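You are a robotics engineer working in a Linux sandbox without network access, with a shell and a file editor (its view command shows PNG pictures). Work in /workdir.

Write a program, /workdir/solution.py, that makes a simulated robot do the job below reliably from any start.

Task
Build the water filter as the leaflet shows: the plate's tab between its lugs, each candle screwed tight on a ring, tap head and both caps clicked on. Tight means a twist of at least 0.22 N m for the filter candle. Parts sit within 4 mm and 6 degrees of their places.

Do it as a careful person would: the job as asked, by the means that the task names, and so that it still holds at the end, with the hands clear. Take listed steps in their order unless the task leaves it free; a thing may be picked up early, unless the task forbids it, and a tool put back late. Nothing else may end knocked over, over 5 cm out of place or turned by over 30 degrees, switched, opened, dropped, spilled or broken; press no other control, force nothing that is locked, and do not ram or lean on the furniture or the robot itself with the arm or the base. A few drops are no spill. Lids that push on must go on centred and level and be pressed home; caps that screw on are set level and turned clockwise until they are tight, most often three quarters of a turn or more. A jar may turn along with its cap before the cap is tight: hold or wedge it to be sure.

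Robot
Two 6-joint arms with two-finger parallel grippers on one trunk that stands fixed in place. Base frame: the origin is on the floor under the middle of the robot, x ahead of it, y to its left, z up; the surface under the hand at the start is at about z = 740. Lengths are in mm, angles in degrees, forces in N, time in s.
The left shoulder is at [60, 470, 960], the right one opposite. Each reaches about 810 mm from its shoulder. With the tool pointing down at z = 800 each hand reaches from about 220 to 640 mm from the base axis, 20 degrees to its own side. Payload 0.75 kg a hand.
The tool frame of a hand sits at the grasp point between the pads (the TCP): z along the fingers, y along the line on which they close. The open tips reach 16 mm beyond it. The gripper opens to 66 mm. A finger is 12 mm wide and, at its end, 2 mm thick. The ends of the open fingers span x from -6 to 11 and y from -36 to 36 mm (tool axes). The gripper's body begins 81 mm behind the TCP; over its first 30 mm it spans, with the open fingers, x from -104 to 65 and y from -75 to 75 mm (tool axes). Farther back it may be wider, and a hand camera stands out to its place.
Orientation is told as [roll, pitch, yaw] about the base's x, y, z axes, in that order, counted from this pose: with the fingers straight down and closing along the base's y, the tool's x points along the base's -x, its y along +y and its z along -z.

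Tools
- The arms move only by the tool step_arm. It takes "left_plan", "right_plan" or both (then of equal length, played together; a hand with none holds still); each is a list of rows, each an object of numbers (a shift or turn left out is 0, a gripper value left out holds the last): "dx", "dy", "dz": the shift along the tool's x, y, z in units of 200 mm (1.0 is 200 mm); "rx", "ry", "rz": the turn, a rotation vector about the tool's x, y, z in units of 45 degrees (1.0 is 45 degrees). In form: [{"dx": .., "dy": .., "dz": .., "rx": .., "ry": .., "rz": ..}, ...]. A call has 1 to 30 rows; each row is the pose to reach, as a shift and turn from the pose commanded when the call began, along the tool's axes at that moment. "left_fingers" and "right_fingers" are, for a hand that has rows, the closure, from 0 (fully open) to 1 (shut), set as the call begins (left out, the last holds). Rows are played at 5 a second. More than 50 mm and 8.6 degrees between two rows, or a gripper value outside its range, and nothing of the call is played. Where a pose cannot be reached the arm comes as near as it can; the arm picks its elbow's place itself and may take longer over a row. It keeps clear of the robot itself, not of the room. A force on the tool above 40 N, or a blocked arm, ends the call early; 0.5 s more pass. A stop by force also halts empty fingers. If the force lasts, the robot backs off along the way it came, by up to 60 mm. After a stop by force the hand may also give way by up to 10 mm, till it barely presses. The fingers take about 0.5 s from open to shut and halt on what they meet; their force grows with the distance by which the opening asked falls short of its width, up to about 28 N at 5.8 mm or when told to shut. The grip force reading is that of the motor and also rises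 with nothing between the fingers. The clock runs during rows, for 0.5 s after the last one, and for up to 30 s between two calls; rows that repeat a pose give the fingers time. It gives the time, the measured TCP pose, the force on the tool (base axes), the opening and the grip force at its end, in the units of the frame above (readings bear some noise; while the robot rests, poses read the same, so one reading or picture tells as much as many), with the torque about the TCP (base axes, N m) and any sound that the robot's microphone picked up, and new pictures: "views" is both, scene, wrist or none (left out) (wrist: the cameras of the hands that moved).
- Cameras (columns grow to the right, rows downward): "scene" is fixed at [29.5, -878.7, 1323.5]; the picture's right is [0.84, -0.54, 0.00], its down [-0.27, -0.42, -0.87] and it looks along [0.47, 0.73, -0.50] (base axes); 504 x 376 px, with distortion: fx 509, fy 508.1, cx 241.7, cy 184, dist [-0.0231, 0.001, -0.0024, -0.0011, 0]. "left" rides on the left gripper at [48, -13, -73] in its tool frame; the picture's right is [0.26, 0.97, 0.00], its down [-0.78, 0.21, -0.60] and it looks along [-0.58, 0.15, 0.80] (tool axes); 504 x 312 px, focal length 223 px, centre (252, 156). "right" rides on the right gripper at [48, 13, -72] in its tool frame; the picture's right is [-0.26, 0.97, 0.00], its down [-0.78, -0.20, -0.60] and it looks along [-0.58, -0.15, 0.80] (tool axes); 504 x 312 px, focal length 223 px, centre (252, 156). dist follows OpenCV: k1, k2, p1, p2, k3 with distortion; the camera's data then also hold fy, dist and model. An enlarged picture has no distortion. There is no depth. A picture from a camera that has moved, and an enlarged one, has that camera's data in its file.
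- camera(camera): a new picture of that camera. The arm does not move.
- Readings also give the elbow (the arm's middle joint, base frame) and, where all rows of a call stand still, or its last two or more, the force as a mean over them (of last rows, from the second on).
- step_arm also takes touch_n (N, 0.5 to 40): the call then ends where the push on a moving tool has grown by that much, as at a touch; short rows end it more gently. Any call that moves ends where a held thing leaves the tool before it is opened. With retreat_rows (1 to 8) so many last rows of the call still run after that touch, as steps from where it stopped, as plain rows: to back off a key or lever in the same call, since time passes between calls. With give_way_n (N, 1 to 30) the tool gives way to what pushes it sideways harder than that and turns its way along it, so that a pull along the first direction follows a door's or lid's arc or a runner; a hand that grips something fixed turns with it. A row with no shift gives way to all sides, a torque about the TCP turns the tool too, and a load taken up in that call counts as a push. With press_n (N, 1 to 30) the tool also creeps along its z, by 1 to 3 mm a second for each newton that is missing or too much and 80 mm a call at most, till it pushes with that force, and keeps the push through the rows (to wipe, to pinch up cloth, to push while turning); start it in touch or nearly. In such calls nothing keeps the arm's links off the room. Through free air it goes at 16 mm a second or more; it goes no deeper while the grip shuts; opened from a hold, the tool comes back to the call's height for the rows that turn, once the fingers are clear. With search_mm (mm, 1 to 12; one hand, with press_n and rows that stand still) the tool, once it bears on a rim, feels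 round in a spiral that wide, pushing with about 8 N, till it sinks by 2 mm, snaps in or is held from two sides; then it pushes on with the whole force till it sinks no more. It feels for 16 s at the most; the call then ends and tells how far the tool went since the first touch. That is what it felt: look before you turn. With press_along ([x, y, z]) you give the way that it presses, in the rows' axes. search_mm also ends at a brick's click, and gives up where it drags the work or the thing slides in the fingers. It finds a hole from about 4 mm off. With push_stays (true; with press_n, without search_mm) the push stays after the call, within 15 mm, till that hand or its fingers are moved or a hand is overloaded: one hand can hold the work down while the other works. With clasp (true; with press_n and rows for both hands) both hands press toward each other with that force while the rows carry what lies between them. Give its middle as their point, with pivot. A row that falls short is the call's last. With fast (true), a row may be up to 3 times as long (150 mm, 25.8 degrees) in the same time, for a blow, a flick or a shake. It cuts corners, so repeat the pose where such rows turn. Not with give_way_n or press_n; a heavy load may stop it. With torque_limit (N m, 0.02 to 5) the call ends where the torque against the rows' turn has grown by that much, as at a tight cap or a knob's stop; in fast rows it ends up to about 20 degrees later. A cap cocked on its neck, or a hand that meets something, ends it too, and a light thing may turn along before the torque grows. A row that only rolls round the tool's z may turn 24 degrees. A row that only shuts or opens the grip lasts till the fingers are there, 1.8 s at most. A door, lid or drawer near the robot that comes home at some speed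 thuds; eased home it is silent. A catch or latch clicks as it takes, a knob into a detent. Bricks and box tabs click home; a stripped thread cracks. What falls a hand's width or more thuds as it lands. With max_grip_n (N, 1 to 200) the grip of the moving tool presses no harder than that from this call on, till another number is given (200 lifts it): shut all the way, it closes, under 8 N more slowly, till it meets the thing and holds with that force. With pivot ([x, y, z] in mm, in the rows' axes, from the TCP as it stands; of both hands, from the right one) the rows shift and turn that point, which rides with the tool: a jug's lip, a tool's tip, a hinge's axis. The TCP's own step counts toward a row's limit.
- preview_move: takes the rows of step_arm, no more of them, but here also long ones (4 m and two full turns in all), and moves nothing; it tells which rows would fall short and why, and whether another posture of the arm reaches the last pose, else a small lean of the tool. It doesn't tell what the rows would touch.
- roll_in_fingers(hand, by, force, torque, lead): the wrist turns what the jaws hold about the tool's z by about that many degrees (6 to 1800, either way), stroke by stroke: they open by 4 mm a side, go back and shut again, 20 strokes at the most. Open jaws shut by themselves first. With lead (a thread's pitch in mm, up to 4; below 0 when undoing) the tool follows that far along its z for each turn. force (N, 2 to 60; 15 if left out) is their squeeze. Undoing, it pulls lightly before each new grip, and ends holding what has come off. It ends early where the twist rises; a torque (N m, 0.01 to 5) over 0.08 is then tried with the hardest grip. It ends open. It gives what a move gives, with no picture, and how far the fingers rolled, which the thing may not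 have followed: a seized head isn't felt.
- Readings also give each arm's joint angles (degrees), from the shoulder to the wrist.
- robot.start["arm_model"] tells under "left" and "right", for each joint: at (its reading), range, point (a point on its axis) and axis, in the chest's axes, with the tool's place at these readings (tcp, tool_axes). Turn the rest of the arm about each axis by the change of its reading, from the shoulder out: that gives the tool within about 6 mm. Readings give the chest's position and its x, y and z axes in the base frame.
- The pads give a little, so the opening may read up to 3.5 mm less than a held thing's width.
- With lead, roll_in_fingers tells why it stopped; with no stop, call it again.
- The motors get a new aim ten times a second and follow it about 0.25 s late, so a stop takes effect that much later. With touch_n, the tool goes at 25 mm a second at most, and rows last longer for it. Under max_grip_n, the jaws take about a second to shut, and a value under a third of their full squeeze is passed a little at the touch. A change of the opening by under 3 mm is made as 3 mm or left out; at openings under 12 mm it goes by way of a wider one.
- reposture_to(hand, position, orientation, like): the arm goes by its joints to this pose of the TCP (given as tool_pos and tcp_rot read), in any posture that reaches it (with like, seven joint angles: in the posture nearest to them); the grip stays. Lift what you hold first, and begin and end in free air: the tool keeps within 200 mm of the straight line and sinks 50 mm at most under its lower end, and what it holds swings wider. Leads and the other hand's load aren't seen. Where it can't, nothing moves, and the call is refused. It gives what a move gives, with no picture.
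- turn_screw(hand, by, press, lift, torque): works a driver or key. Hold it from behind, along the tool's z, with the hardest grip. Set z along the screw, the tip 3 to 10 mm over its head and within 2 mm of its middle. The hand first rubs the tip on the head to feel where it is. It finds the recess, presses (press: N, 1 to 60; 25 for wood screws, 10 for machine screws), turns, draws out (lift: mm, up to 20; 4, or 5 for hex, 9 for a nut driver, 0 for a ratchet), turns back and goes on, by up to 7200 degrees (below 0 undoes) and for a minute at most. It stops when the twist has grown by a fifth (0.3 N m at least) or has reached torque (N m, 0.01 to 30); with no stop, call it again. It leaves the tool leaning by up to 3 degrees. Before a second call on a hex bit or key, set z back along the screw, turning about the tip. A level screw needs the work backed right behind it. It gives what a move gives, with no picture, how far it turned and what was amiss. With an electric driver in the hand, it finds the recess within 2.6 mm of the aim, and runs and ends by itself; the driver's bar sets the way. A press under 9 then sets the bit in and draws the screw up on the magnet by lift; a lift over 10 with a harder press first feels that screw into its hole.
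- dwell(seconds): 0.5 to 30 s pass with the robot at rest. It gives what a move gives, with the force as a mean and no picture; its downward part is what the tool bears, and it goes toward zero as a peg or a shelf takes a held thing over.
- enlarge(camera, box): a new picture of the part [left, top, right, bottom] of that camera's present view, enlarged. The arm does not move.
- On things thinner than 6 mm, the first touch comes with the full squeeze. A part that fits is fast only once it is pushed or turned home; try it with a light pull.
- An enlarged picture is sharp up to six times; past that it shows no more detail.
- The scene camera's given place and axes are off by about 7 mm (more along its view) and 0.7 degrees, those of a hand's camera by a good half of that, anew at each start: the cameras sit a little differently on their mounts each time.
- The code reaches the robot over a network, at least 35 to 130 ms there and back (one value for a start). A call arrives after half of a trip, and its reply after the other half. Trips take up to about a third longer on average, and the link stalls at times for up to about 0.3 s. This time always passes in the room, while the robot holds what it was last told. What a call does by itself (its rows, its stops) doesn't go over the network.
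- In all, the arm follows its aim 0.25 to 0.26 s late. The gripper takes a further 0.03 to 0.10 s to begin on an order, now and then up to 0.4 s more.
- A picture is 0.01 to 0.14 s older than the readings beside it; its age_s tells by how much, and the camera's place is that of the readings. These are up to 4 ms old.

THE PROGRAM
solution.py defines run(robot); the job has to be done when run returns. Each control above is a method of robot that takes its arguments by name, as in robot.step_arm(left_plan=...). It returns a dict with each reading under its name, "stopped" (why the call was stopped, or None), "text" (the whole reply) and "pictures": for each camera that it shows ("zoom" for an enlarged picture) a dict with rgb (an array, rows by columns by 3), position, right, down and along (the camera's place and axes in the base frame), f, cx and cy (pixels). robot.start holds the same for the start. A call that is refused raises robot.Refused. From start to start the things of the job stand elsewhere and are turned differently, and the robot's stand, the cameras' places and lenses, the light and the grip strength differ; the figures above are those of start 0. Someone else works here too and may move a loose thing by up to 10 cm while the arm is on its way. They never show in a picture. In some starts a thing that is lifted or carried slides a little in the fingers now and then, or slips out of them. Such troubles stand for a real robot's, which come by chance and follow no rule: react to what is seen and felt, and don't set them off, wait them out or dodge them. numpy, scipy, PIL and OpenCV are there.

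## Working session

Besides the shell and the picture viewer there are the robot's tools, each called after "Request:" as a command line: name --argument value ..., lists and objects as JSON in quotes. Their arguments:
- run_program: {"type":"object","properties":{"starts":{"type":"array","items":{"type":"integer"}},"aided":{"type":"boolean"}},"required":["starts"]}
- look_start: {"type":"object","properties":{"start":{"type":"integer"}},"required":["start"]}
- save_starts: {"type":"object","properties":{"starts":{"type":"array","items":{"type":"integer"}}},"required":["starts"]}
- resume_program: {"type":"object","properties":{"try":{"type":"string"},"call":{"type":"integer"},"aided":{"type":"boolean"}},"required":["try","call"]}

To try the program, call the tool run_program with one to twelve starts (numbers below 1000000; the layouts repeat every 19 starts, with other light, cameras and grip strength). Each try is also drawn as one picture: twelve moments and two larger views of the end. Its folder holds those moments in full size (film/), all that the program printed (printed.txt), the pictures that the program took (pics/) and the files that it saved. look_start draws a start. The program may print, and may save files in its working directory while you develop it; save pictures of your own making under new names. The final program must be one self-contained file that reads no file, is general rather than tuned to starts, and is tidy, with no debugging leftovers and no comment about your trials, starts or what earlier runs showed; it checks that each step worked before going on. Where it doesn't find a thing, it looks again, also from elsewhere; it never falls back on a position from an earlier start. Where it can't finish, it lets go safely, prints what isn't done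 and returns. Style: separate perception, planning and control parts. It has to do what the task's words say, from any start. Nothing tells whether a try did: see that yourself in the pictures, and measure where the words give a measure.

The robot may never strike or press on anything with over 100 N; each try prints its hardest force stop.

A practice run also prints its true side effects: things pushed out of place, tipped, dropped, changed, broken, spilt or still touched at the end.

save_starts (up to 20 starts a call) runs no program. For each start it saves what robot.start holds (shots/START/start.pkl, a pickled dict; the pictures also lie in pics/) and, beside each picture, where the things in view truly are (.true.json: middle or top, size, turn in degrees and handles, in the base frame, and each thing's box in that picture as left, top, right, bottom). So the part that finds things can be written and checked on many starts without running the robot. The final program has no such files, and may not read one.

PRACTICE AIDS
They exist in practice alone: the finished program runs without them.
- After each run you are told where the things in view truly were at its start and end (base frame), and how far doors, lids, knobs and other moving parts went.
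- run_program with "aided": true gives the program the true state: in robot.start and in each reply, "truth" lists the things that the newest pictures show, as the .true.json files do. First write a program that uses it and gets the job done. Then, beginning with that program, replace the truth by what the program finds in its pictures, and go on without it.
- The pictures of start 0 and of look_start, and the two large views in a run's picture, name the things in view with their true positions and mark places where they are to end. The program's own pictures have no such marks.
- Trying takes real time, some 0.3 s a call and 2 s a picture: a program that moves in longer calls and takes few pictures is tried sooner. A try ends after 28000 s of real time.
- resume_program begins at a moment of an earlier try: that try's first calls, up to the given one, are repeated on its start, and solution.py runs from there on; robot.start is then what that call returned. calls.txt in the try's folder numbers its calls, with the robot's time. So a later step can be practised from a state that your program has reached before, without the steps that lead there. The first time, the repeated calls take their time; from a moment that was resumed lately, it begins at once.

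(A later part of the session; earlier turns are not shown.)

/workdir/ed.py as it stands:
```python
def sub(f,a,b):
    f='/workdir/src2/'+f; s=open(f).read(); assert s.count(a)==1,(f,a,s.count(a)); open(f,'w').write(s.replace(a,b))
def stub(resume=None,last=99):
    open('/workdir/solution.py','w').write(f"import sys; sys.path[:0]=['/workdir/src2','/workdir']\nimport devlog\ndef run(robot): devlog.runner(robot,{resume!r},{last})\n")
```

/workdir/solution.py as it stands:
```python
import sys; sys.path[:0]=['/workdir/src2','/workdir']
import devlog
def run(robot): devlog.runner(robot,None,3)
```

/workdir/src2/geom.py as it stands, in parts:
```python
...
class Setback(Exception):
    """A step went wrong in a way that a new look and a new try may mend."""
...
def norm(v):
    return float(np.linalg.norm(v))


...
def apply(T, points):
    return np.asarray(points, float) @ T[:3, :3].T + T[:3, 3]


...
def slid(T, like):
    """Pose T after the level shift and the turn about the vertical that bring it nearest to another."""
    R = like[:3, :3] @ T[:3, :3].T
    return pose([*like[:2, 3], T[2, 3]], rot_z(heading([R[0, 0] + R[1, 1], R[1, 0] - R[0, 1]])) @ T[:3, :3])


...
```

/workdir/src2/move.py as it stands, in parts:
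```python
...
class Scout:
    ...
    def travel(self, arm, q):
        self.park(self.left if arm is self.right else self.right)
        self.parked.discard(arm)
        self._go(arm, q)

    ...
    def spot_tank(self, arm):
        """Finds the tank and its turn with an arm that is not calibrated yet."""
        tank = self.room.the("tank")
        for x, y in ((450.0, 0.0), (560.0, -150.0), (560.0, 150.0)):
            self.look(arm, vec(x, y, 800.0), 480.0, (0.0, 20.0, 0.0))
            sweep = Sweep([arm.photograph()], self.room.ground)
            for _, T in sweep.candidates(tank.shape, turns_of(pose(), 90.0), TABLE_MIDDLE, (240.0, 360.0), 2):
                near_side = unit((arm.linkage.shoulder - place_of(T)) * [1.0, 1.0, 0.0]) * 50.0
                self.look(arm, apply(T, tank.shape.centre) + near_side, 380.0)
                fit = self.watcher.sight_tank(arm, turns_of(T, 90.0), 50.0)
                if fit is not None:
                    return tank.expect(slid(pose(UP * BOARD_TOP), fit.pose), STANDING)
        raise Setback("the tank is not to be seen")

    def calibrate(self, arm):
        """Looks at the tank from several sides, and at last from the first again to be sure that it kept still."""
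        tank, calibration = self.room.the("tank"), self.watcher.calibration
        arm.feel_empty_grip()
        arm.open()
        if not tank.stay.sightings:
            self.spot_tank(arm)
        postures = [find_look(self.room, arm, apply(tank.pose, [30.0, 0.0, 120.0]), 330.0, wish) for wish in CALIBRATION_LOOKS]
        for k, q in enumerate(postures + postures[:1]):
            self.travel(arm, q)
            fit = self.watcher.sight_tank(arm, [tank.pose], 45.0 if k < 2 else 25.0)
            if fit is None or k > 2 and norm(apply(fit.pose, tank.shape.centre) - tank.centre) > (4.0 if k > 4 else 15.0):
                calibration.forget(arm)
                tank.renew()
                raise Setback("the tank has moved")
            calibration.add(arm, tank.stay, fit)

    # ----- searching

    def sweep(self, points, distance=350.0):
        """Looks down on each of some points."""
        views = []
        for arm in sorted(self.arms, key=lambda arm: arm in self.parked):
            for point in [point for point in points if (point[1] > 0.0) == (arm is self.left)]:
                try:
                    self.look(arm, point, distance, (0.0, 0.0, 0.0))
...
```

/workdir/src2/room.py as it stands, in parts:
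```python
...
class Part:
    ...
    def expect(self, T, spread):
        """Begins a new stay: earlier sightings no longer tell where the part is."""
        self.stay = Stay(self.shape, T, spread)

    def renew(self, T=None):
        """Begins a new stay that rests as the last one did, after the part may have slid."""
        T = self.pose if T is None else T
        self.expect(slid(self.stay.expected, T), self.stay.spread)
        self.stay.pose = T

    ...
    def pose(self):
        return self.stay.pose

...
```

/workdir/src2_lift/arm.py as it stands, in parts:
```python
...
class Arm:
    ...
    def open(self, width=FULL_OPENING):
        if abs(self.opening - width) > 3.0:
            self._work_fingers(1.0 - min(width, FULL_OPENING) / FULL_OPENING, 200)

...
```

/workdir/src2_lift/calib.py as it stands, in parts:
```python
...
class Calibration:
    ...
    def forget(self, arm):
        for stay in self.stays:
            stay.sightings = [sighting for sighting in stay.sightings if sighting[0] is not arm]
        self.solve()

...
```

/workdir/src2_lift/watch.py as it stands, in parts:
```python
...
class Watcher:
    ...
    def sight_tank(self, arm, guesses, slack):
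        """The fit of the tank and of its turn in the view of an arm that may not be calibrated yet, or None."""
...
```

View /tmp/a.png

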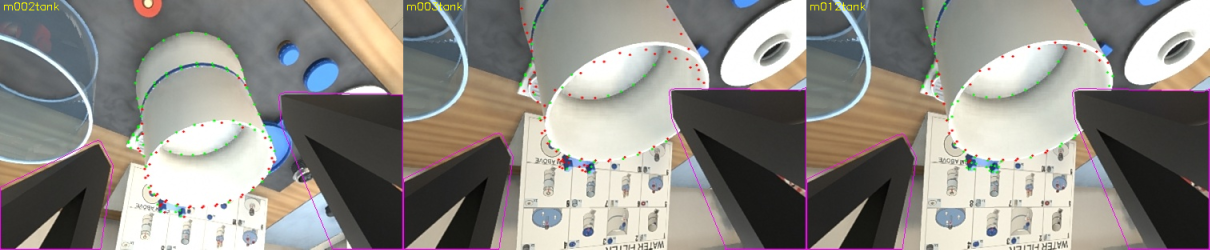

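```bash
cd /workdir; python3 - <<'E'
from ed import *
sub('move.py','''                    return tank.expect(slid(pose(UP * BOARD_TOP), fit.pose), STANDING)
''','''                    tank.expect(slid(pose(UP * BOARD_TOP), fit.pose), STANDING)
                    return self.watcher.calibration.add(arm, tank.stay, fit)
''')
s=open('src2/move.py').read()
a=s.index('        for k, q in enumerate(postures + postures[:1]):'); b=s.index('    # ----- searching')
s=s[:a]+'''        seen_from = []

        def sight(q, steady):
            self.travel(arm, q)
            fit = self.watcher.sight_tank(arm, [tank.pose], 45.0 if len(seen_from) < 2 else 25.0)
            if fit is not None and norm(apply(fit.pose, tank.shape.centre) - tank.centre) < steady:
                calibration.add(arm, tank.stay, fit)
                seen_from.append(q)
                return True
            return False

        missed = [q for q in postures if not sight(q, 15.0 if len(seen_from) > 2 else 60.0)]
        for q in missed if len(seen_from) > 2 else ():
            sight(q, 15.0)
        if len(seen_from) < 4 or not sight(seen_from[0], 4.0):
            calibration.forget(arm)
            tank.renew()
            raise Setback("the tank has not kept still in the pictures")

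'''+s[b:]
open('src2/move.py','w').write(s)
stub(None,4)
E
```

```text
(no output)
```

Request:
run_program --starts '[22,33,21,29]' --aided true

```text
start 22: the program ran to its end; ended at 824 s after 358 calls; force stops 0; side effects: none; picture: runs/040_start22/film.png
truly, at the start (base frame, mm): filter tank middle [468.0, 66.0, 848.0], turned -92.0 degrees; candle plate middle [514.0, 270.0, 780.0], turned -92.0 degrees; sealing ring middle [378.0, -46.0, 762.0], turned -92.0 degrees; sealing ring middle [376.0, -116.0, 762.0], turned -92.0 degrees; sealing ring middle [374.0, -186.0, 762.0], turned -92.0 degrees; filter barrel middle [571.0, -178.0, 819.0], turned -5.0 degrees; filter lid middle [343.0, 486.0, 765.0], turned 175.0 degrees; strainer cup middle [558.0, 459.0, 773.0], turned 24.0 degrees; filter candle middle [546.0, -306.0, 803.0], turned -92.0 degrees; filter candle middle [451.0, -303.0, 803.0], turned -92.0 degrees; filter candle middle [371.0, -322.0, 776.0], turned -115.0 degrees; dust cap middle [327.0, 255.0, 760.0], turned -92.0 degrees; tap head middle [329.0, 165.0, 766.0], turned -92.0 degrees; vent cap middle [307.0, -79.0, 761.0], turned -92.0 degrees; black work board middle [437.0, 67.0, 754.0], turned -92.0 degrees
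truly, at the end (base frame, mm): filter tank middle [468.0, 66.0, 848.0], turned -92.0 degrees; candle plate middle [514.0, 270.0, 780.0], turned -92.0 degrees; sealing ring middle [378.0, -46.0, 762.0], turned -92.0 degrees; sealing ring middle [376.0, -116.0, 762.0], turned -92.0 degrees; sealing ring middle [374.0, -186.0, 762.0], turned -92.0 degrees; filter barrel middle [371.0, -782.0, 807.0], turned -3.0 degrees; filter lid middle [343.0, 486.0, 765.0], turned 175.0 degrees; strainer cup middle [558.0, 459.0, 773.0], turned 24.0 degrees; filter candle middle [303.0, -278.0, 803.0], turned 45.0 degrees; dust cap middle [327.0, 255.0, 760.0], turned -92.0 degrees; tap head middle [329.0, 165.0, 766.0], turned -92.0 degrees; vent cap middle [307.0, -79.0, 761.0], turned -92.0 degrees
While placing the tank: the tank is not where it was.
While placing the tank: the tank is not where it was.
While placing the tank: the tank is not where it was.
While placing the tank: the tank is not where it was.
While placing the tank: the tank is not where it was.
While placing the tank: the tank is not where it was.
While placing the tank: the tank is not where it was.
While placing the tank: the tank is not where it was.
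END 3

start 33: the program ran to its end; ended at 550 s after 286 calls; force stops 0; side effects: none; picture: runs/040_start33/film.png
truly, at the start (base frame, mm): filter tank middle [464.0, -23.0, 848.0], turned -89.0 degrees; candle plate middle [501.0, 182.0, 780.0], turned -89.0 degrees; sealing ring middle [378.0, -139.0, 762.0], turned -89.0 degrees; sealing ring middle [379.0, -209.0, 762.0], turned -89.0 degrees; sealing ring middle [380.0, -279.0, 762.0], turned -89.0 degrees; filter barrel middle [507.0, -258.0, 819.0], turned 0.0 degrees; filter lid middle [369.0, 413.0, 764.0], turned -70.0 degrees; strainer cup middle [585.0, 420.0, 767.0], turned -110.0 degrees; filter candle middle [556.0, -392.0, 803.0], turned -89.0 degrees; filter candle middle [461.0, -393.0, 803.0], turned -89.0 degrees; filter candle middle [366.0, -394.0, 803.0], turned -89.0 degrees; dust cap middle [316.0, 178.0, 760.0], turned 0.0 degrees; tap head middle [321.0, 71.0, 766.0], turned -89.0 degrees; vent cap middle [324.0, -186.0, 761.0], turned 75.0 degrees; black work board middle [432.0, -23.0, 754.0], turned -89.0 degrees
truly, at the end (base frame, mm): filter tank middle [392.0, -604.0, 837.0], turned -165.0 degrees; candle plate middle [501.0, 182.0, 780.0], turned -89.0 degrees; sealing ring middle [378.0, -139.0, 762.0], turned -89.0 degrees; sealing ring middle [379.0, -209.0, 762.0], turned -89.0 degrees; sealing ring middle [380.0, -279.0, 762.0], turned -89.0 degrees; filter barrel middle [314.0, -865.0, 807.0], turned -78.0 degrees; filter lid middle [369.0, 414.0, 764.0], turned -70.0 degrees; strainer cup middle [585.0, 420.0, 767.0], turned -110.0 degrees; filter candle middle [307.0, -254.0, 803.0], turned -58.0 degrees; filter candle middle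 [222.0, -725.0, 791.0], turned -164.0 degrees; filter candle middle [366.0, -394.0, 803.0], turned -89.0 degrees; dust cap middle [316.0, 178.0, 760.0], turned 0.0 degrees; tap head middle [321.0, 71.0, 766.0], turned -89.0 degrees; vent cap middle [324.0, -186.0, 761.0], turned 75.0 degrees

start 21: the program ran to its end; ended at 807 s after 392 calls; force stops 0; side effects: none; picture: runs/040_start21/film.png
truly, at the start (base frame, mm): filter tank middle [585.0, 96.0, 848.0], turned -89.0 degrees; candle plate middle [620.0, 302.0, 780.0], turned -89.0 degrees; sealing ring middle [502.0, -21.0, 762.0], turned -89.0 degrees; sealing ring middle [503.0, -91.0, 762.0], turned -89.0 degrees; sealing ring middle [505.0, -161.0, 762.0], turned -89.0 degrees; filter barrel middle [678.0, -117.0, 819.0], turned 40.0 degrees; filter lid middle [475.0, 521.0, 765.0], turned 71.0 degrees; strainer cup middle [658.0, 491.0, 773.0], turned -22.0 degrees; filter candle middle [699.0, -288.0, 776.0], turned -162.0 degrees; filter candle middle [588.0, -274.0, 803.0], turned -89.0 degrees; filter candle middle [493.0, -276.0, 803.0], turned -89.0 degrees; dust cap middle [434.0, 277.0, 760.0], turned -89.0 degrees; tap head middle [442.0, 188.0, 766.0], turned -89.0 degrees; vent cap middle [459.0, -68.0, 761.0], turned 30.0 degrees
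truly, at the end (base frame, mm): filter tank middle [585.0, 96.0, 848.0], turned -89.0 degrees; candle plate middle [620.0, 302.0, 780.0], turned -89.0 degrees; sealing ring middle [502.0, -21.0, 762.0], turned -89.0 degrees; sealing ring middle [503.0, -91.0, 762.0], turned -89.0 degrees; sealing ring middle [505.0, -161.0, 762.0], turned -89.0 degrees; filter barrel middle [420.0, -804.0, 807.0], turned 36.0 degrees; filter lid middle [475.0, 521.0, 765.0], turned 71.0 degrees; strainer cup middle [658.0, 491.0, 773.0], turned -22.0 degrees; filter candle middle [429.0, -211.0, 803.0], turned 63.0 degrees; filter candle middle [360.0, -674.0, 791.0], turned -149.0 degrees; filter candle middle [493.0, -276.0, 803.0], turned -89.0 degrees; dust cap middle [434.0, 277.0, 760.0], turned -89.0 degrees; tap head middle [442.0, 188.0, 766.0], turned -89.0 degrees; vent cap middle [459.0, -68.0, 761.0], turned 30.0 degrees
While placing the tank: the candle is not where it was.
While placing the tank: the tank is not where it was.
While placing the tank: the tank is not where it was.
While placing the tank: the tank is not where it was.
While placing the tank: the tank is not where it was.
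While placing the tank: the tank is not where it was.
While placing the tank: the tank is not where it was.
While placing the tank: the tank is not where it was.
END 3

start 29: the program ran to its end; ended at 751 s after 351 calls; force stops 0; side effects: none; picture: runs/040_start29/film.png
truly, at the start (base frame, mm): filter tank middle [594.0, 90.0, 848.0], turned -90.0 degrees; candle plate middle [633.0, 295.0, 780.0], turned -90.0 degrees; sealing ring middle [508.0, -25.0, 762.0], turned -90.0 degrees; sealing ring middle [508.0, -95.0, 762.0], turned -90.0 degrees; sealing ring middle [509.0, -165.0, 762.0], turned -90.0 degrees; filter barrel middle [656.0, -135.0, 819.0], turned 158.0 degrees; filter lid middle [465.0, 507.0, 766.0], turned 163.0 degrees; strainer cup middle [685.0, 507.0, 773.0], turned 39.0 degrees; filter candle middle [684.0, -280.0, 803.0], turned -90.0 degrees; filter candle middle [596.0, -296.0, 776.0], turned 76.0 degrees; filter candle middle [494.0, -280.0, 803.0], turned -90.0 degrees; dust cap middle [447.0, 274.0, 760.0], turned -90.0 degrees; tap head middle [452.0, 184.0, 766.0], turned -90.0 degrees; vent cap middle [438.0, -61.0, 761.0], turned -90.0 degrees; black work board middle [563.0, 90.0, 754.0], turned -90.0 degrees
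truly, at the end (base frame, mm): filter tank middle [594.0, 90.0, 848.0], turned -90.0 degrees; candle plate middle [633.0, 295.0, 780.0], turned -90.0 degrees; sealing ring middle [508.0, -25.0, 762.0], turned -90.0 degrees; sealing ring middle [508.0, -95.0, 762.0], turned -90.0 degrees; sealing ring middle [509.0, -165.0, 762.0], turned -90.0 degrees; filter barrel middle [374.0, -871.0, 807.0], turned 34.0 degrees; filter lid middle [465.0, 507.0, 766.0], turned 163.0 degrees; strainer cup middle [685.0, 507.0, 773.0], turned 39.0 degrees; filter candle middle [496.0, -712.0, 791.0], turned 136.0 degrees; filter candle middle [354.0, -711.0, 791.0], turned 0.0 degrees; filter candle middle [494.0, -280.0, 803.0], turned -90.0 degrees; dust cap middle [447.0, 274.0, 760.0], turned -90.0 degrees; tap head middle [452.0, 184.0, 766.0], turned -90.0 degrees; vent cap middle [438.0, -61.0, 761.0], turned -90.0 degrees
While placing the tank: the tank is not where it was.
While placing the tank: the tank is not where it was.
While placing the tank: the tank is not where it was.
While placing the tank: the tank is not where it was.
While placing the tank: the tank is not where it was.
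While placing the tank: the tank is not where it was.
While placing the tank: the tank is not where it was.
While placing the tank: the tank is not where it was.
END 3
```

```bash
cd /workdir; wc -l src2/*.py; ls runs | tail -20
```

```text
   203 src2/arm.py
    78 src2/calib.py
    25 src2/dev.py
    86 src2/devlog.py
    80 src2/exp1.py
    37 src2/exp2.py
    15 src2/exp3.py
   180 src2/find.py
    41 src2/fing.py
   168 src2/geom.py
    32 src2/harness.py
   134 src2/haul.py
   156 src2/job.py
    64 src2/kin.py
   196 src2/move.py
    85 src2/parts.py
   248 src2/plan.py
   259 src2/room.py
   356 src2/shapes.py
   116 src2/watch.py
   297 src2/work.py
  2856 total
037_start7
038_start13
038_start2
038_start29
039_start19
039_start21
039_start22
039_start25
039_start26
039_start27
039_start29
039_start31
039_start33
039_start34
039_start35
039_start37
040_start21
040_start22
040_start29
040_start33
```

```bash
cd /workdir; cat src2/job.py
```

```text
from work import *

# =============================================================================
# The job
# =============================================================================

ATTEMPTS = 8


def misfit(room, part, seat):
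    """How far a part is beside and above its seat, and by how much it leans or is turned."""
    T = inverse(room.seat_pose(seat)) @ part.pose
    turn = norm(rot_log(T[:3, :3])) if seat.kind in KEYED else angle_between(axis_of(T), UP)
    return norm(T[:2, 3]), float(T[2, 3]), turn


def has_entered(room, part, seat):
    beside, above, turn = misfit(room, part, seat)
    return beside < 4.0 and abs(above) < seat.catch + 3.5 and turn < 6.0


def sits_well(room, part, seat, fast):
    """Whether a part is as near to its seat as it should be; one that has been felt to go fast may read less well."""
    beside, above, turn = misfit(room, part, seat)
    if fast:
        return beside < 4.0 and abs(above) < 4.0 and turn < 8.0
    return beside < 3.3 and abs(above) < 2.0 and turn < (4.0 if seat.kind in KEYED or part.shape.size < 60.0 else 1.5)


class Job(Worker):
    """The leaflet's steps, each of which is checked and tried again if need be."""

    def steps(self):
        return ([(f"calibrating the {arm.side} arm", functools.partial(self.calibrate, arm)) for arm in self.arms]
                + [("finding the parts", self.survey), ("placing the tank", self.place_tank)]
                + [(f"fitting the {seat.kind}", functools.partial(self.install, seat)) for seat in LEAFLET])

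    def next_move(self, parts, goal):
        """The first of some parts that an arm can bring nearer to the goal, and the transfer that does so."""
        for part in parts:
            self.review(part)
            transfer = next_transfer(self.room, self.arms, self.right, part, goal)
            if transfer is not None:
                return part, transfer
        raise Setback(f"no arm can take the {parts[0].kind} where it is")

    def clear_lane(self, lane):
        """Moves one part that is in the tank's way, or stands up a candle that might roll; tells whether there was one."""
        room, blockers = self.room, lane.blockers()
        room.reserved = lane.ground_taken()
        rolling = [part for part in room.of_kind("candle") if part.lean > 45.0]
        parts = sorted({*blockers, *rolling}, key=lambda part: (part not in rolling, -part.shape.size, span(self.right, part.centre)))
        if parts:
            part, transfer = self.next_move(parts, None)
            self.pick(transfer.arm, part, transfer.grasp)
            self.set_down(transfer.arm, transfer.goal)
        return bool(parts)

    def place_tank(self):
        """Slides the tank to where the right arm can reach all over it with the fingers pointing down."""
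        room, tank = self.room, self.room.the("tank")
        for _ in range(16):
            if is_building_site(room, self.right, tank):
                room.reserved = ()
                return self.study(self.right, tank)
            lane = Lane(room, self.right, self.arms)
            if not self.clear_lane(lane):
                self.drag(*lane.next_drag(self.arms))
                self.review(tank)
                self.take_rest(tank)
        raise Setback("the tank is not within reach yet")

    def fetch(self, seat):
        """Gets a part for a seat into the right hand, by way of rests on the board if need be."""
        room = self.room
        for _ in range(5):
            parts = sorted((part for part in room.of_kind(seat.kind) if not part.seat),
                           key=lambda part: span(self.right, part.centre) + 3.0 * min(part.lean, 20.0) ** 2)
            goal = seat_goal(room, seat)
            part, transfer = self.next_move(parts, goal)
            self.pick(transfer.arm, part, transfer.grasp)
            if transfer.goal is goal:
                return part
            self.set_down(transfer.arm, transfer.goal)
        raise Setback(f"the {seat.kind} is not within reach yet")

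    def install(self, seat):
        """Puts a part into its seat, or goes on with one that has entered it, and makes it fast."""
        room, arm = self.room, self.right
        part = next((part for part in room.of_kind(seat.kind) if not part.seat and has_entered(room, part, seat)), None)
        entered = part is not None and seat.catch > 0.0
        if entered:
            self.take_hold(arm, part, grasp_in_seat(room, arm, part, seat))
            home = shifted(arm.tool, -UP * max(misfit(room, part, seat)[1] - 1.5, 0.0))
        else:
            part = self.fetch(seat)
            home = self.insert(arm, seat)
        axis = axis_of(room.seat_pose(seat))
        try:
            if seat.screws:
                self.screw(arm, home, axis, 0.0 if entered else THREAD)
            elif entered:
                self.press(arm, axis)
            fast = seat.screws or seat.clicks and arm.clicked
        finally:
            if arm.held is not None:
                self.let_go(arm, slid(room.seat_pose(seat), arm.tool @ arm.in_hand), LOOSE)
        if not self.inspect(arm, part) and not fast:
            part.lost = True
            raise Setback(f"the {seat.kind} does not show in its place")
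        if not sits_well(room, part, seat, fast) or seat.clicks and not fast and misfit(room, part, seat)[1] > 0.7:
            raise Setback(f"the {seat.kind} does not sit right")
        part.seat = seat
        part.rests_like(room.seat_pose(seat), SEATED)
        self.watcher.calibration.solve()

    def free_hands(self):
        """Gets both hands empty and clear of things."""
        for arm in self.arms:
            if arm.held is not None:
                with contextlib.suppress(Setback):
                    self.check_grip(arm)
            if arm not in self.parked:
                self.back_off(arm)
            if arm.held is not None:
                self.put_away(arm)

    def persist(self, name, step):
        """Tries a step till it works; tells whether it did."""
        for attempt in range(ATTEMPTS):
            try:
                if attempt:
                    self.free_hands()
                    if self.room.board is not None:
                        self.find_lost()
                step()
                return True
            except (Setback, self.right.robot.Refused) as setback:
                print(f"While {name}: {setback}.")
        return False

    def withdraw(self):
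        """Leaves whatever the hands hold on a support, and parks them."""
        for arm in self.arms:
            for action in (lambda arm: self.free_hands(), lambda arm: arm.held and self.let_down(arm), self.park):
                with contextlib.suppress(Setback, arm.robot.Refused):
                    action(arm)


def run(robot):
    job = Job(robot)
    steps = job.steps()
    while steps and job.persist(*steps[0]):
        steps.pop(0)
    job.withdraw()
    print("Not done: " + ", ".join(name for name, _ in steps) + "." if steps else "The filter is built.")
```

```bash
cd /workdir; cat src2/work.py
```

```text
from move import *

# =============================================================================
# Control: taking, carrying and fitting parts
# =============================================================================

GRIP = {"ring": 6.0}
TANK_DRAG = 4.0
PITCH, THREAD, STROKE = 2.0, 1080.0, 240.0
TIGHT = 0.34  # N m above the twist of a candle that runs free, which leaves a margin over the 0.22 that are asked for

# Shifts and turns of a part, one after the other, when it lands on the rim of its seat.
PECKS = ([np.zeros(6)] * 2 + [np.r_[bearing(a) * 1.5, 0.0, 0.0, 1.5 * (-1) ** k] for k, a in enumerate((0, 180, 120, 300, 240, 60))]
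         + [np.r_[bearing(a) * 3.0, 0.0, 0.0, 0.0] for a in (0, 180, 90, 270, 45, 225, 135, 315)])


def aligned(arm, goal, any_turn):
    """The tool pose near the present one that has the held part at the goal pose."""
    held = (arm.tool @ arm.in_hand)[:3, :3]
    R = rot_between(held[:, 2], axis_of(goal)) @ held if any_turn else goal[:3, :3]
    return pose(place_of(goal), R) @ inverse(arm.in_hand)


def height_over(arm, T, axis):
    return float((place_of(arm.tool) - place_of(T)) @ axis)


class Worker(Scout):
    """The two arms at work. The right one builds; the left one brings what the right cannot reach."""

    # ----- taking

    def confirm(self, arm, part, slack, steady):
        """Measures a part that is about to be taken; a plan that was made for it holds only if it has kept still."""
        before = part.pose
        if not self.watcher.measure(arm, part, slack):
            part.lost = True
            raise Setback(f"the {part.kind} is not where it was")
        change = difference(part.pose @ part.stay.middle, before @ part.stay.middle)
        if norm(change[:3]) > steady or angle_between(axis_of(part.pose), axis_of(before)) > steady:
            raise Setback(f"the {part.kind} has moved")

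    def review(self, part):
        """Looks from above whether a part and its tall neighbours are still where they were."""
        arm = self.arm_for(part.centre)
        self.look(arm, part.centre, max(240.0, 2.4 * part.shape.size))
        part.renew()
        self.confirm(arm, part, 20.0, 30.0)
        for neighbour in self.watcher.missing_neighbours(arm, part.centre):
            neighbour.lost = True
        self.find_lost()

    def approach(self, arm, part, grasp):
        """Goes to just before a grasp, measuring the part on the way."""
        tool = part.pose @ grasp.pose
        for distance in (np.clip(2.0 * part.shape.size - 30.0, 50.0, 130.0), min(part.shape.size + 30.0, 75.0), 50.0):
            q = posture(arm, grasp.drawn_back(tool, max(distance, 50.0)))
            if q is not None and free_gap(self.room, arm, q, FULL_OPENING) > 6.0:
                break
        arm.open()
        self.travel(arm, q)
        self.confirm(arm, part, 20.0, 12.0)
        tool = part.pose @ grasp.pose
        near = grasp.drawn_back(tool)
        arm.glide(near)
        arm.settle(near, 1.5, 2)
        if distance > 60.0:
            self.confirm(arm, part, 10.0, 6.0)

    def take_hold(self, arm, part, grasp):
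        self.approach(arm, part, grasp)
        tool = part.pose @ grasp.pose
        arm.open(grasp.opening)
        arm.glide(tool, step=8.0)
        arm.settle(tool, 0.8, 2)
        arm.shut(GRIP.get(part.kind, 200))
        arm.take(part, grasp)
        self.check_grip(arm)
        if arm.opening > grasp.width + (4.0 if grasp.on_wall else 1.5):
            self.let_go(arm, part.pose, LOOSE)
            raise Setback(f"the {part.kind} is askew between the fingers")

    def check_grip(self, arm):
        """Makes sure that the part is between the fingers; if it is not, it counts as lost."""
        part, width = arm.held, arm.grasp.width
        if not max(0.7 * width - 3.0, arm.empty_opening + 0.4) < arm.opening < width + 8.0:
            arm.release()
            part.lost = True
            raise Setback(f"the {part.kind} is not between the fingers")

    def pick(self, arm, part, grasp):
        self.take_hold(arm, part, grasp)
        lifted = shifted(arm.tool, UP * 45.0)
        arm.glide(lifted, step=8.0)
        self.check_grip(arm)
        arm.trim += np.clip(arm.line(lifted)[-1] - arm.joints, -1.5, 1.5)
        self.watcher.measure_in_hand(arm)

    # ----- carrying and leaving

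    def hold_over(self, arm, goal):
        """Carries the held part to high above its goal."""
        way = way_as_held(self.room, arm, goal)
        if way is None:
            raise Setback(f"the {arm.held.kind} cannot be brought to its place as it is held")
        self.travel(arm, arm.linkage.inverse(shifted(way[1], UP * goal.rise)))
        self.check_grip(arm)
        return self.watcher.measure_in_hand(arm)

    def lower(self, arm, T, axis, beyond=7.0):
        """Goes down the axis, past pose T if need be, till the tool is held up; returns its height over T then."""
        aim = height = height_over(arm, T, axis)
        free = max(arm.force @ axis, 0.0)
        while height - aim < (2.5 if arm.force @ axis > free + 9.0 else 5.0) and height > -beyond:
            aim -= 2.5
            arm.glide(shifted(T, axis * aim))
            height = height_over(arm, T, axis)
        return height

    def let_go(self, arm, expected, spread):
        """Opens the fingers with no push on the part, and draws them back."""
        arm.held.expect(expected, spread)
        arm.release()
        arm.glide(arm.grasp.drawn_back(arm.tool), step=10.0)

    def set_down(self, arm, goal):
        self.hold_over(arm, goal)
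        tool = aligned(arm, goal.pose, goal.any_turn)
        arm.glide(shifted(tool, UP * 8.0), step=8.0)
        arm.settle(shifted(tool, UP * 6.0), 1.5, 1)
        self.lower(arm, tool, UP)
        rest = slid(tool @ arm.in_hand, arm.tool @ arm.in_hand)
        self.let_go(arm, rest, STANDING if angle_between(axis_of(rest), UP) < 1.0 else LOOSE)

    def put_away(self, arm):
        """Sets the held part down on any free place to which it can be brought as it is held."""
        part = arm.held
        if part.kind == "tank":
            return self.leave_tank(arm)
        for lean in (0.0, *OTHER_RESTS.get(part.kind, ())):
            for goal in resting_goals(self.room, arm, self.right, part, lean, 10):
                if way_as_held(self.room, arm, goal) is not None:
                    return self.set_down(arm, goal)
        return self.let_down(arm)

    def let_down(self, arm):
        """Lowers the held part straight down till it rests on something, and leaves it there."""
        part = arm.held
        with contextlib.suppress(Setback):
            self.lower(arm, shifted(arm.tool, UP * (TABLE_TOP - lowest(arm, arm.joints))), UP)
        self.let_go(arm, arm.tool @ arm.in_hand, LOOSE)
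        part.lost = True

    # ----- moving the tank

    def heave(self, arm, poses):
        """Goes through some poses with the tank in tow, and goes on after a stop that only friction has caused."""
        path = [arm.linkage.inverse(T) for T in poses]
        for _ in range(3):
            if any(q is None for q in path):
                raise Setback(f"the tank is beyond the {arm.side} arm's reach")
            try:
                return arm.follow(path, push=TANK_DRAG * unit((place_of(poses[-1]) - place_of(arm.tool)) * [1.0, 1.0, 0.0]) + UP * 2.0)
            except Setback:
                self.check_grip(arm)
                nearest = int(np.argmin([np.abs(q - arm.joints).max() for q in path]))
                path = path[min(nearest + 1, len(path) - 1):]
        raise Setback("the tank is stuck")

    def drag(self, arm, grasp, poses):
        """Slides the tank through some poses; the hand makes up for how it turns between the fingers."""
        tank = self.room.the("tank")
        self.take_hold(arm, tank, grasp)
        slip = pose()
        for first in range(0, len(poses), 4):
            self.heave(arm, [T @ inverse(slip) @ grasp.pose for T in poses[first:first + 4]])
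            self.check_grip(arm)
            self.watcher.measure_in_hand(arm)
            slip = inverse(slid(poses[0], arm.tool @ inverse(grasp.pose))) @ slid(poses[0], arm.tool @ arm.in_hand)
        self.leave_tank(arm)

    def leave_tank(self, arm):
        T = arm.tool @ arm.in_hand
        rest = slid(pose(UP * self.room.ground(place_of(T))), T)
        self.lower(arm, slid(rest @ arm.grasp.pose, arm.tool), UP, 2.0)
        self.let_go(arm, slid(rest, arm.tool @ arm.in_hand), LOOSE)

    # ----- fitting

    def lose_filter(self):
        for part in self.room.stack():
            part.lost = True
        raise Setback("the filter has moved")

    def measure_filter(self, arm, datum, steady):
        """Measures one part of the filter and has the others follow it."""
        before, stay = datum.pose, datum.stay
        found = self.watcher.measure(arm, datum, 12.0, steady)
        if datum.stay is not stay:
            self.room.move_stack(before, datum.pose, [datum])
        return found

    def insert(self, arm, seat):
        """Lets the held part down into its seat, feeling round for it if it lands on the rim."""
        any_turn, datum = seat.kind not in KEYED, self.room.datum()
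        self.hold_over(arm, seat_goal(self.room, seat))
        if self.watcher.share_seen(arm, datum, arm.tool) > 0.2 and not self.measure_filter(arm, datum, 2.0):
            self.lose_filter()
        goal = self.room.seat_pose(seat)
        axis = axis_of(goal)
        arm.glide(shifted(aligned(arm, goal, any_turn), axis * seat.rise))
        for peck in PECKS:
            arm.glide(shifted(aligned(arm, goal, any_turn), axis * (seat.entry + 12.0)), step=10.0)
            self.check_grip(arm)
            self.watcher.measure_in_hand(arm)
            home = aligned(arm, nudged(goal, peck, place_of(goal)), any_turn)
            arm.settle(shifted(home, axis * (seat.entry + 8.0)), 0.5)
            arm.glide(shifted(home, axis * (seat.entry + 4.0)))
            arm.settle(shifted(home, axis * (seat.entry + 3.0)), 0.7, 2)
            height = self.lower(arm, home, axis)
            if height <= -7.0:
                arm.glide(shifted(home, axis * seat.rise), step=10.0)
                self.lose_filter()
            if seat.clicks and height < seat.entry - 1.5:
                self.press(arm, axis)
            if arm.clicked or height_over(arm, home, axis) < seat.catch + 3.5:
                return home
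        raise Setback(f"the {seat.kind} does not go into its place")

    def press(self, arm, axis):
        """Pushes harder and harder along the axis till a click is heard."""
        start, correction = arm.tool, np.zeros(6)
        for force in np.arange(9.0, 45.0, 3.0):
            if arm.clicked or arm.force @ axis > 33.0:
                break
            drift = difference(start, arm.tool)
            depth = drift[:3] @ axis
            correction += 0.5 * np.r_[drift[:3] - depth * axis, drift[3:]]
            arm.glide(shifted(nudged(start, correction, place_of(start)), -axis * (depth + 1.0)), push=-axis * force)
        return arm.clicked

    def regrip(self, arm, T):
        """Opens the fingers round the held part, winds the wrist back and takes hold again at about pose T."""
        arm.open(arm.grasp.width + 10.0)
        arm.fix_aim()
        q = arm.line(T)[-1]
        q[5] = -arm.linkage.mirror * STROKE / 2
        arm.follow(joint_line(arm.joints, q))
        arm.settle(arm.linkage.forward(q), 0.8, 2)
        arm.shut()
        self.check_grip(arm)

    def tighten(self, arm, axis, free):
        """Turns on in small steps; tells whether the twist has grown to that of a tight candle."""
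        twists = []
        for _ in range(16):
            arm.roll(0.8 if twists and twists[-1] > 0.12 else 1.5)
            twists.append(arm.moment @ axis - free)
            if len(twists) > 1 and min(twists[-2:]) > TIGHT - 0.08 and twists[-1] > TIGHT:
                return True
        return min(twists[-4:]) > TIGHT - 0.07

    def screw(self, arm, home, axis, left):
        """Screws the held candle down to its home pose, by about so many degrees, till it is tight."""
        foot = place_of(home @ arm.in_hand)
        centred = pose(foot + axis * ((place_of(home) - foot) @ axis), rot_between(axis_of(home), -axis) @ home[:3, :3])
        running = [0.08]
        while left > -THREAD:
            if arm.linkage.mirror * arm.joints[5] > STROKE / 2 - 45.0:
                self.regrip(arm, shifted(centred, axis * max(left, 0.0) / 360.0 * PITCH))
            start, ending = arm.joints[5], left < 60.0
            if arm.aim_known:
                arm.follow([arm.joints], push=-axis * (12.0 if ending else 7.0))
            room_to_turn = STROKE / 2 + 30.0 - arm.linkage.mirror * start
            stopped = arm.roll(min(room_to_turn, 58.0 if ending else left - 30.0), 2.0 if ending else 8.3, torque_limit=0.22)
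            left -= max(abs(arm.joints[5] - start), 20.0)
            free = float(np.median(running))
            if not stopped and arm.moment @ axis < free + 0.17:
                running.append(arm.moment @ axis)
            elif self.tighten(arm, axis, free):
                arm.open(arm.grasp.width + 10.0)
                return
        raise Setback("the candle does not get tight")

    def inspect(self, arm, part):
        """Measures a part on the filter from two sides, and the filter with it; tells whether the part is there."""
        room, datum = self.room, self.room.datum()
        datum.renew()
        seen = 0
        for wish in TWO_SIDES:
            self.look(arm, part.centre, max(140.0, 2.0 * part.shape.size), wish)
            seen += self.watcher.measure(arm, part, 8.0, 8.0)
            if not part.shape.clear and self.watcher.share_seen(arm, datum, arm.tool) > 0.2:
                before = datum.pose
                self.watcher.measure(arm, datum, 8.0, 8.0)
                room.move_stack(before, datum.pose, [datum])
        return seen > 0
```

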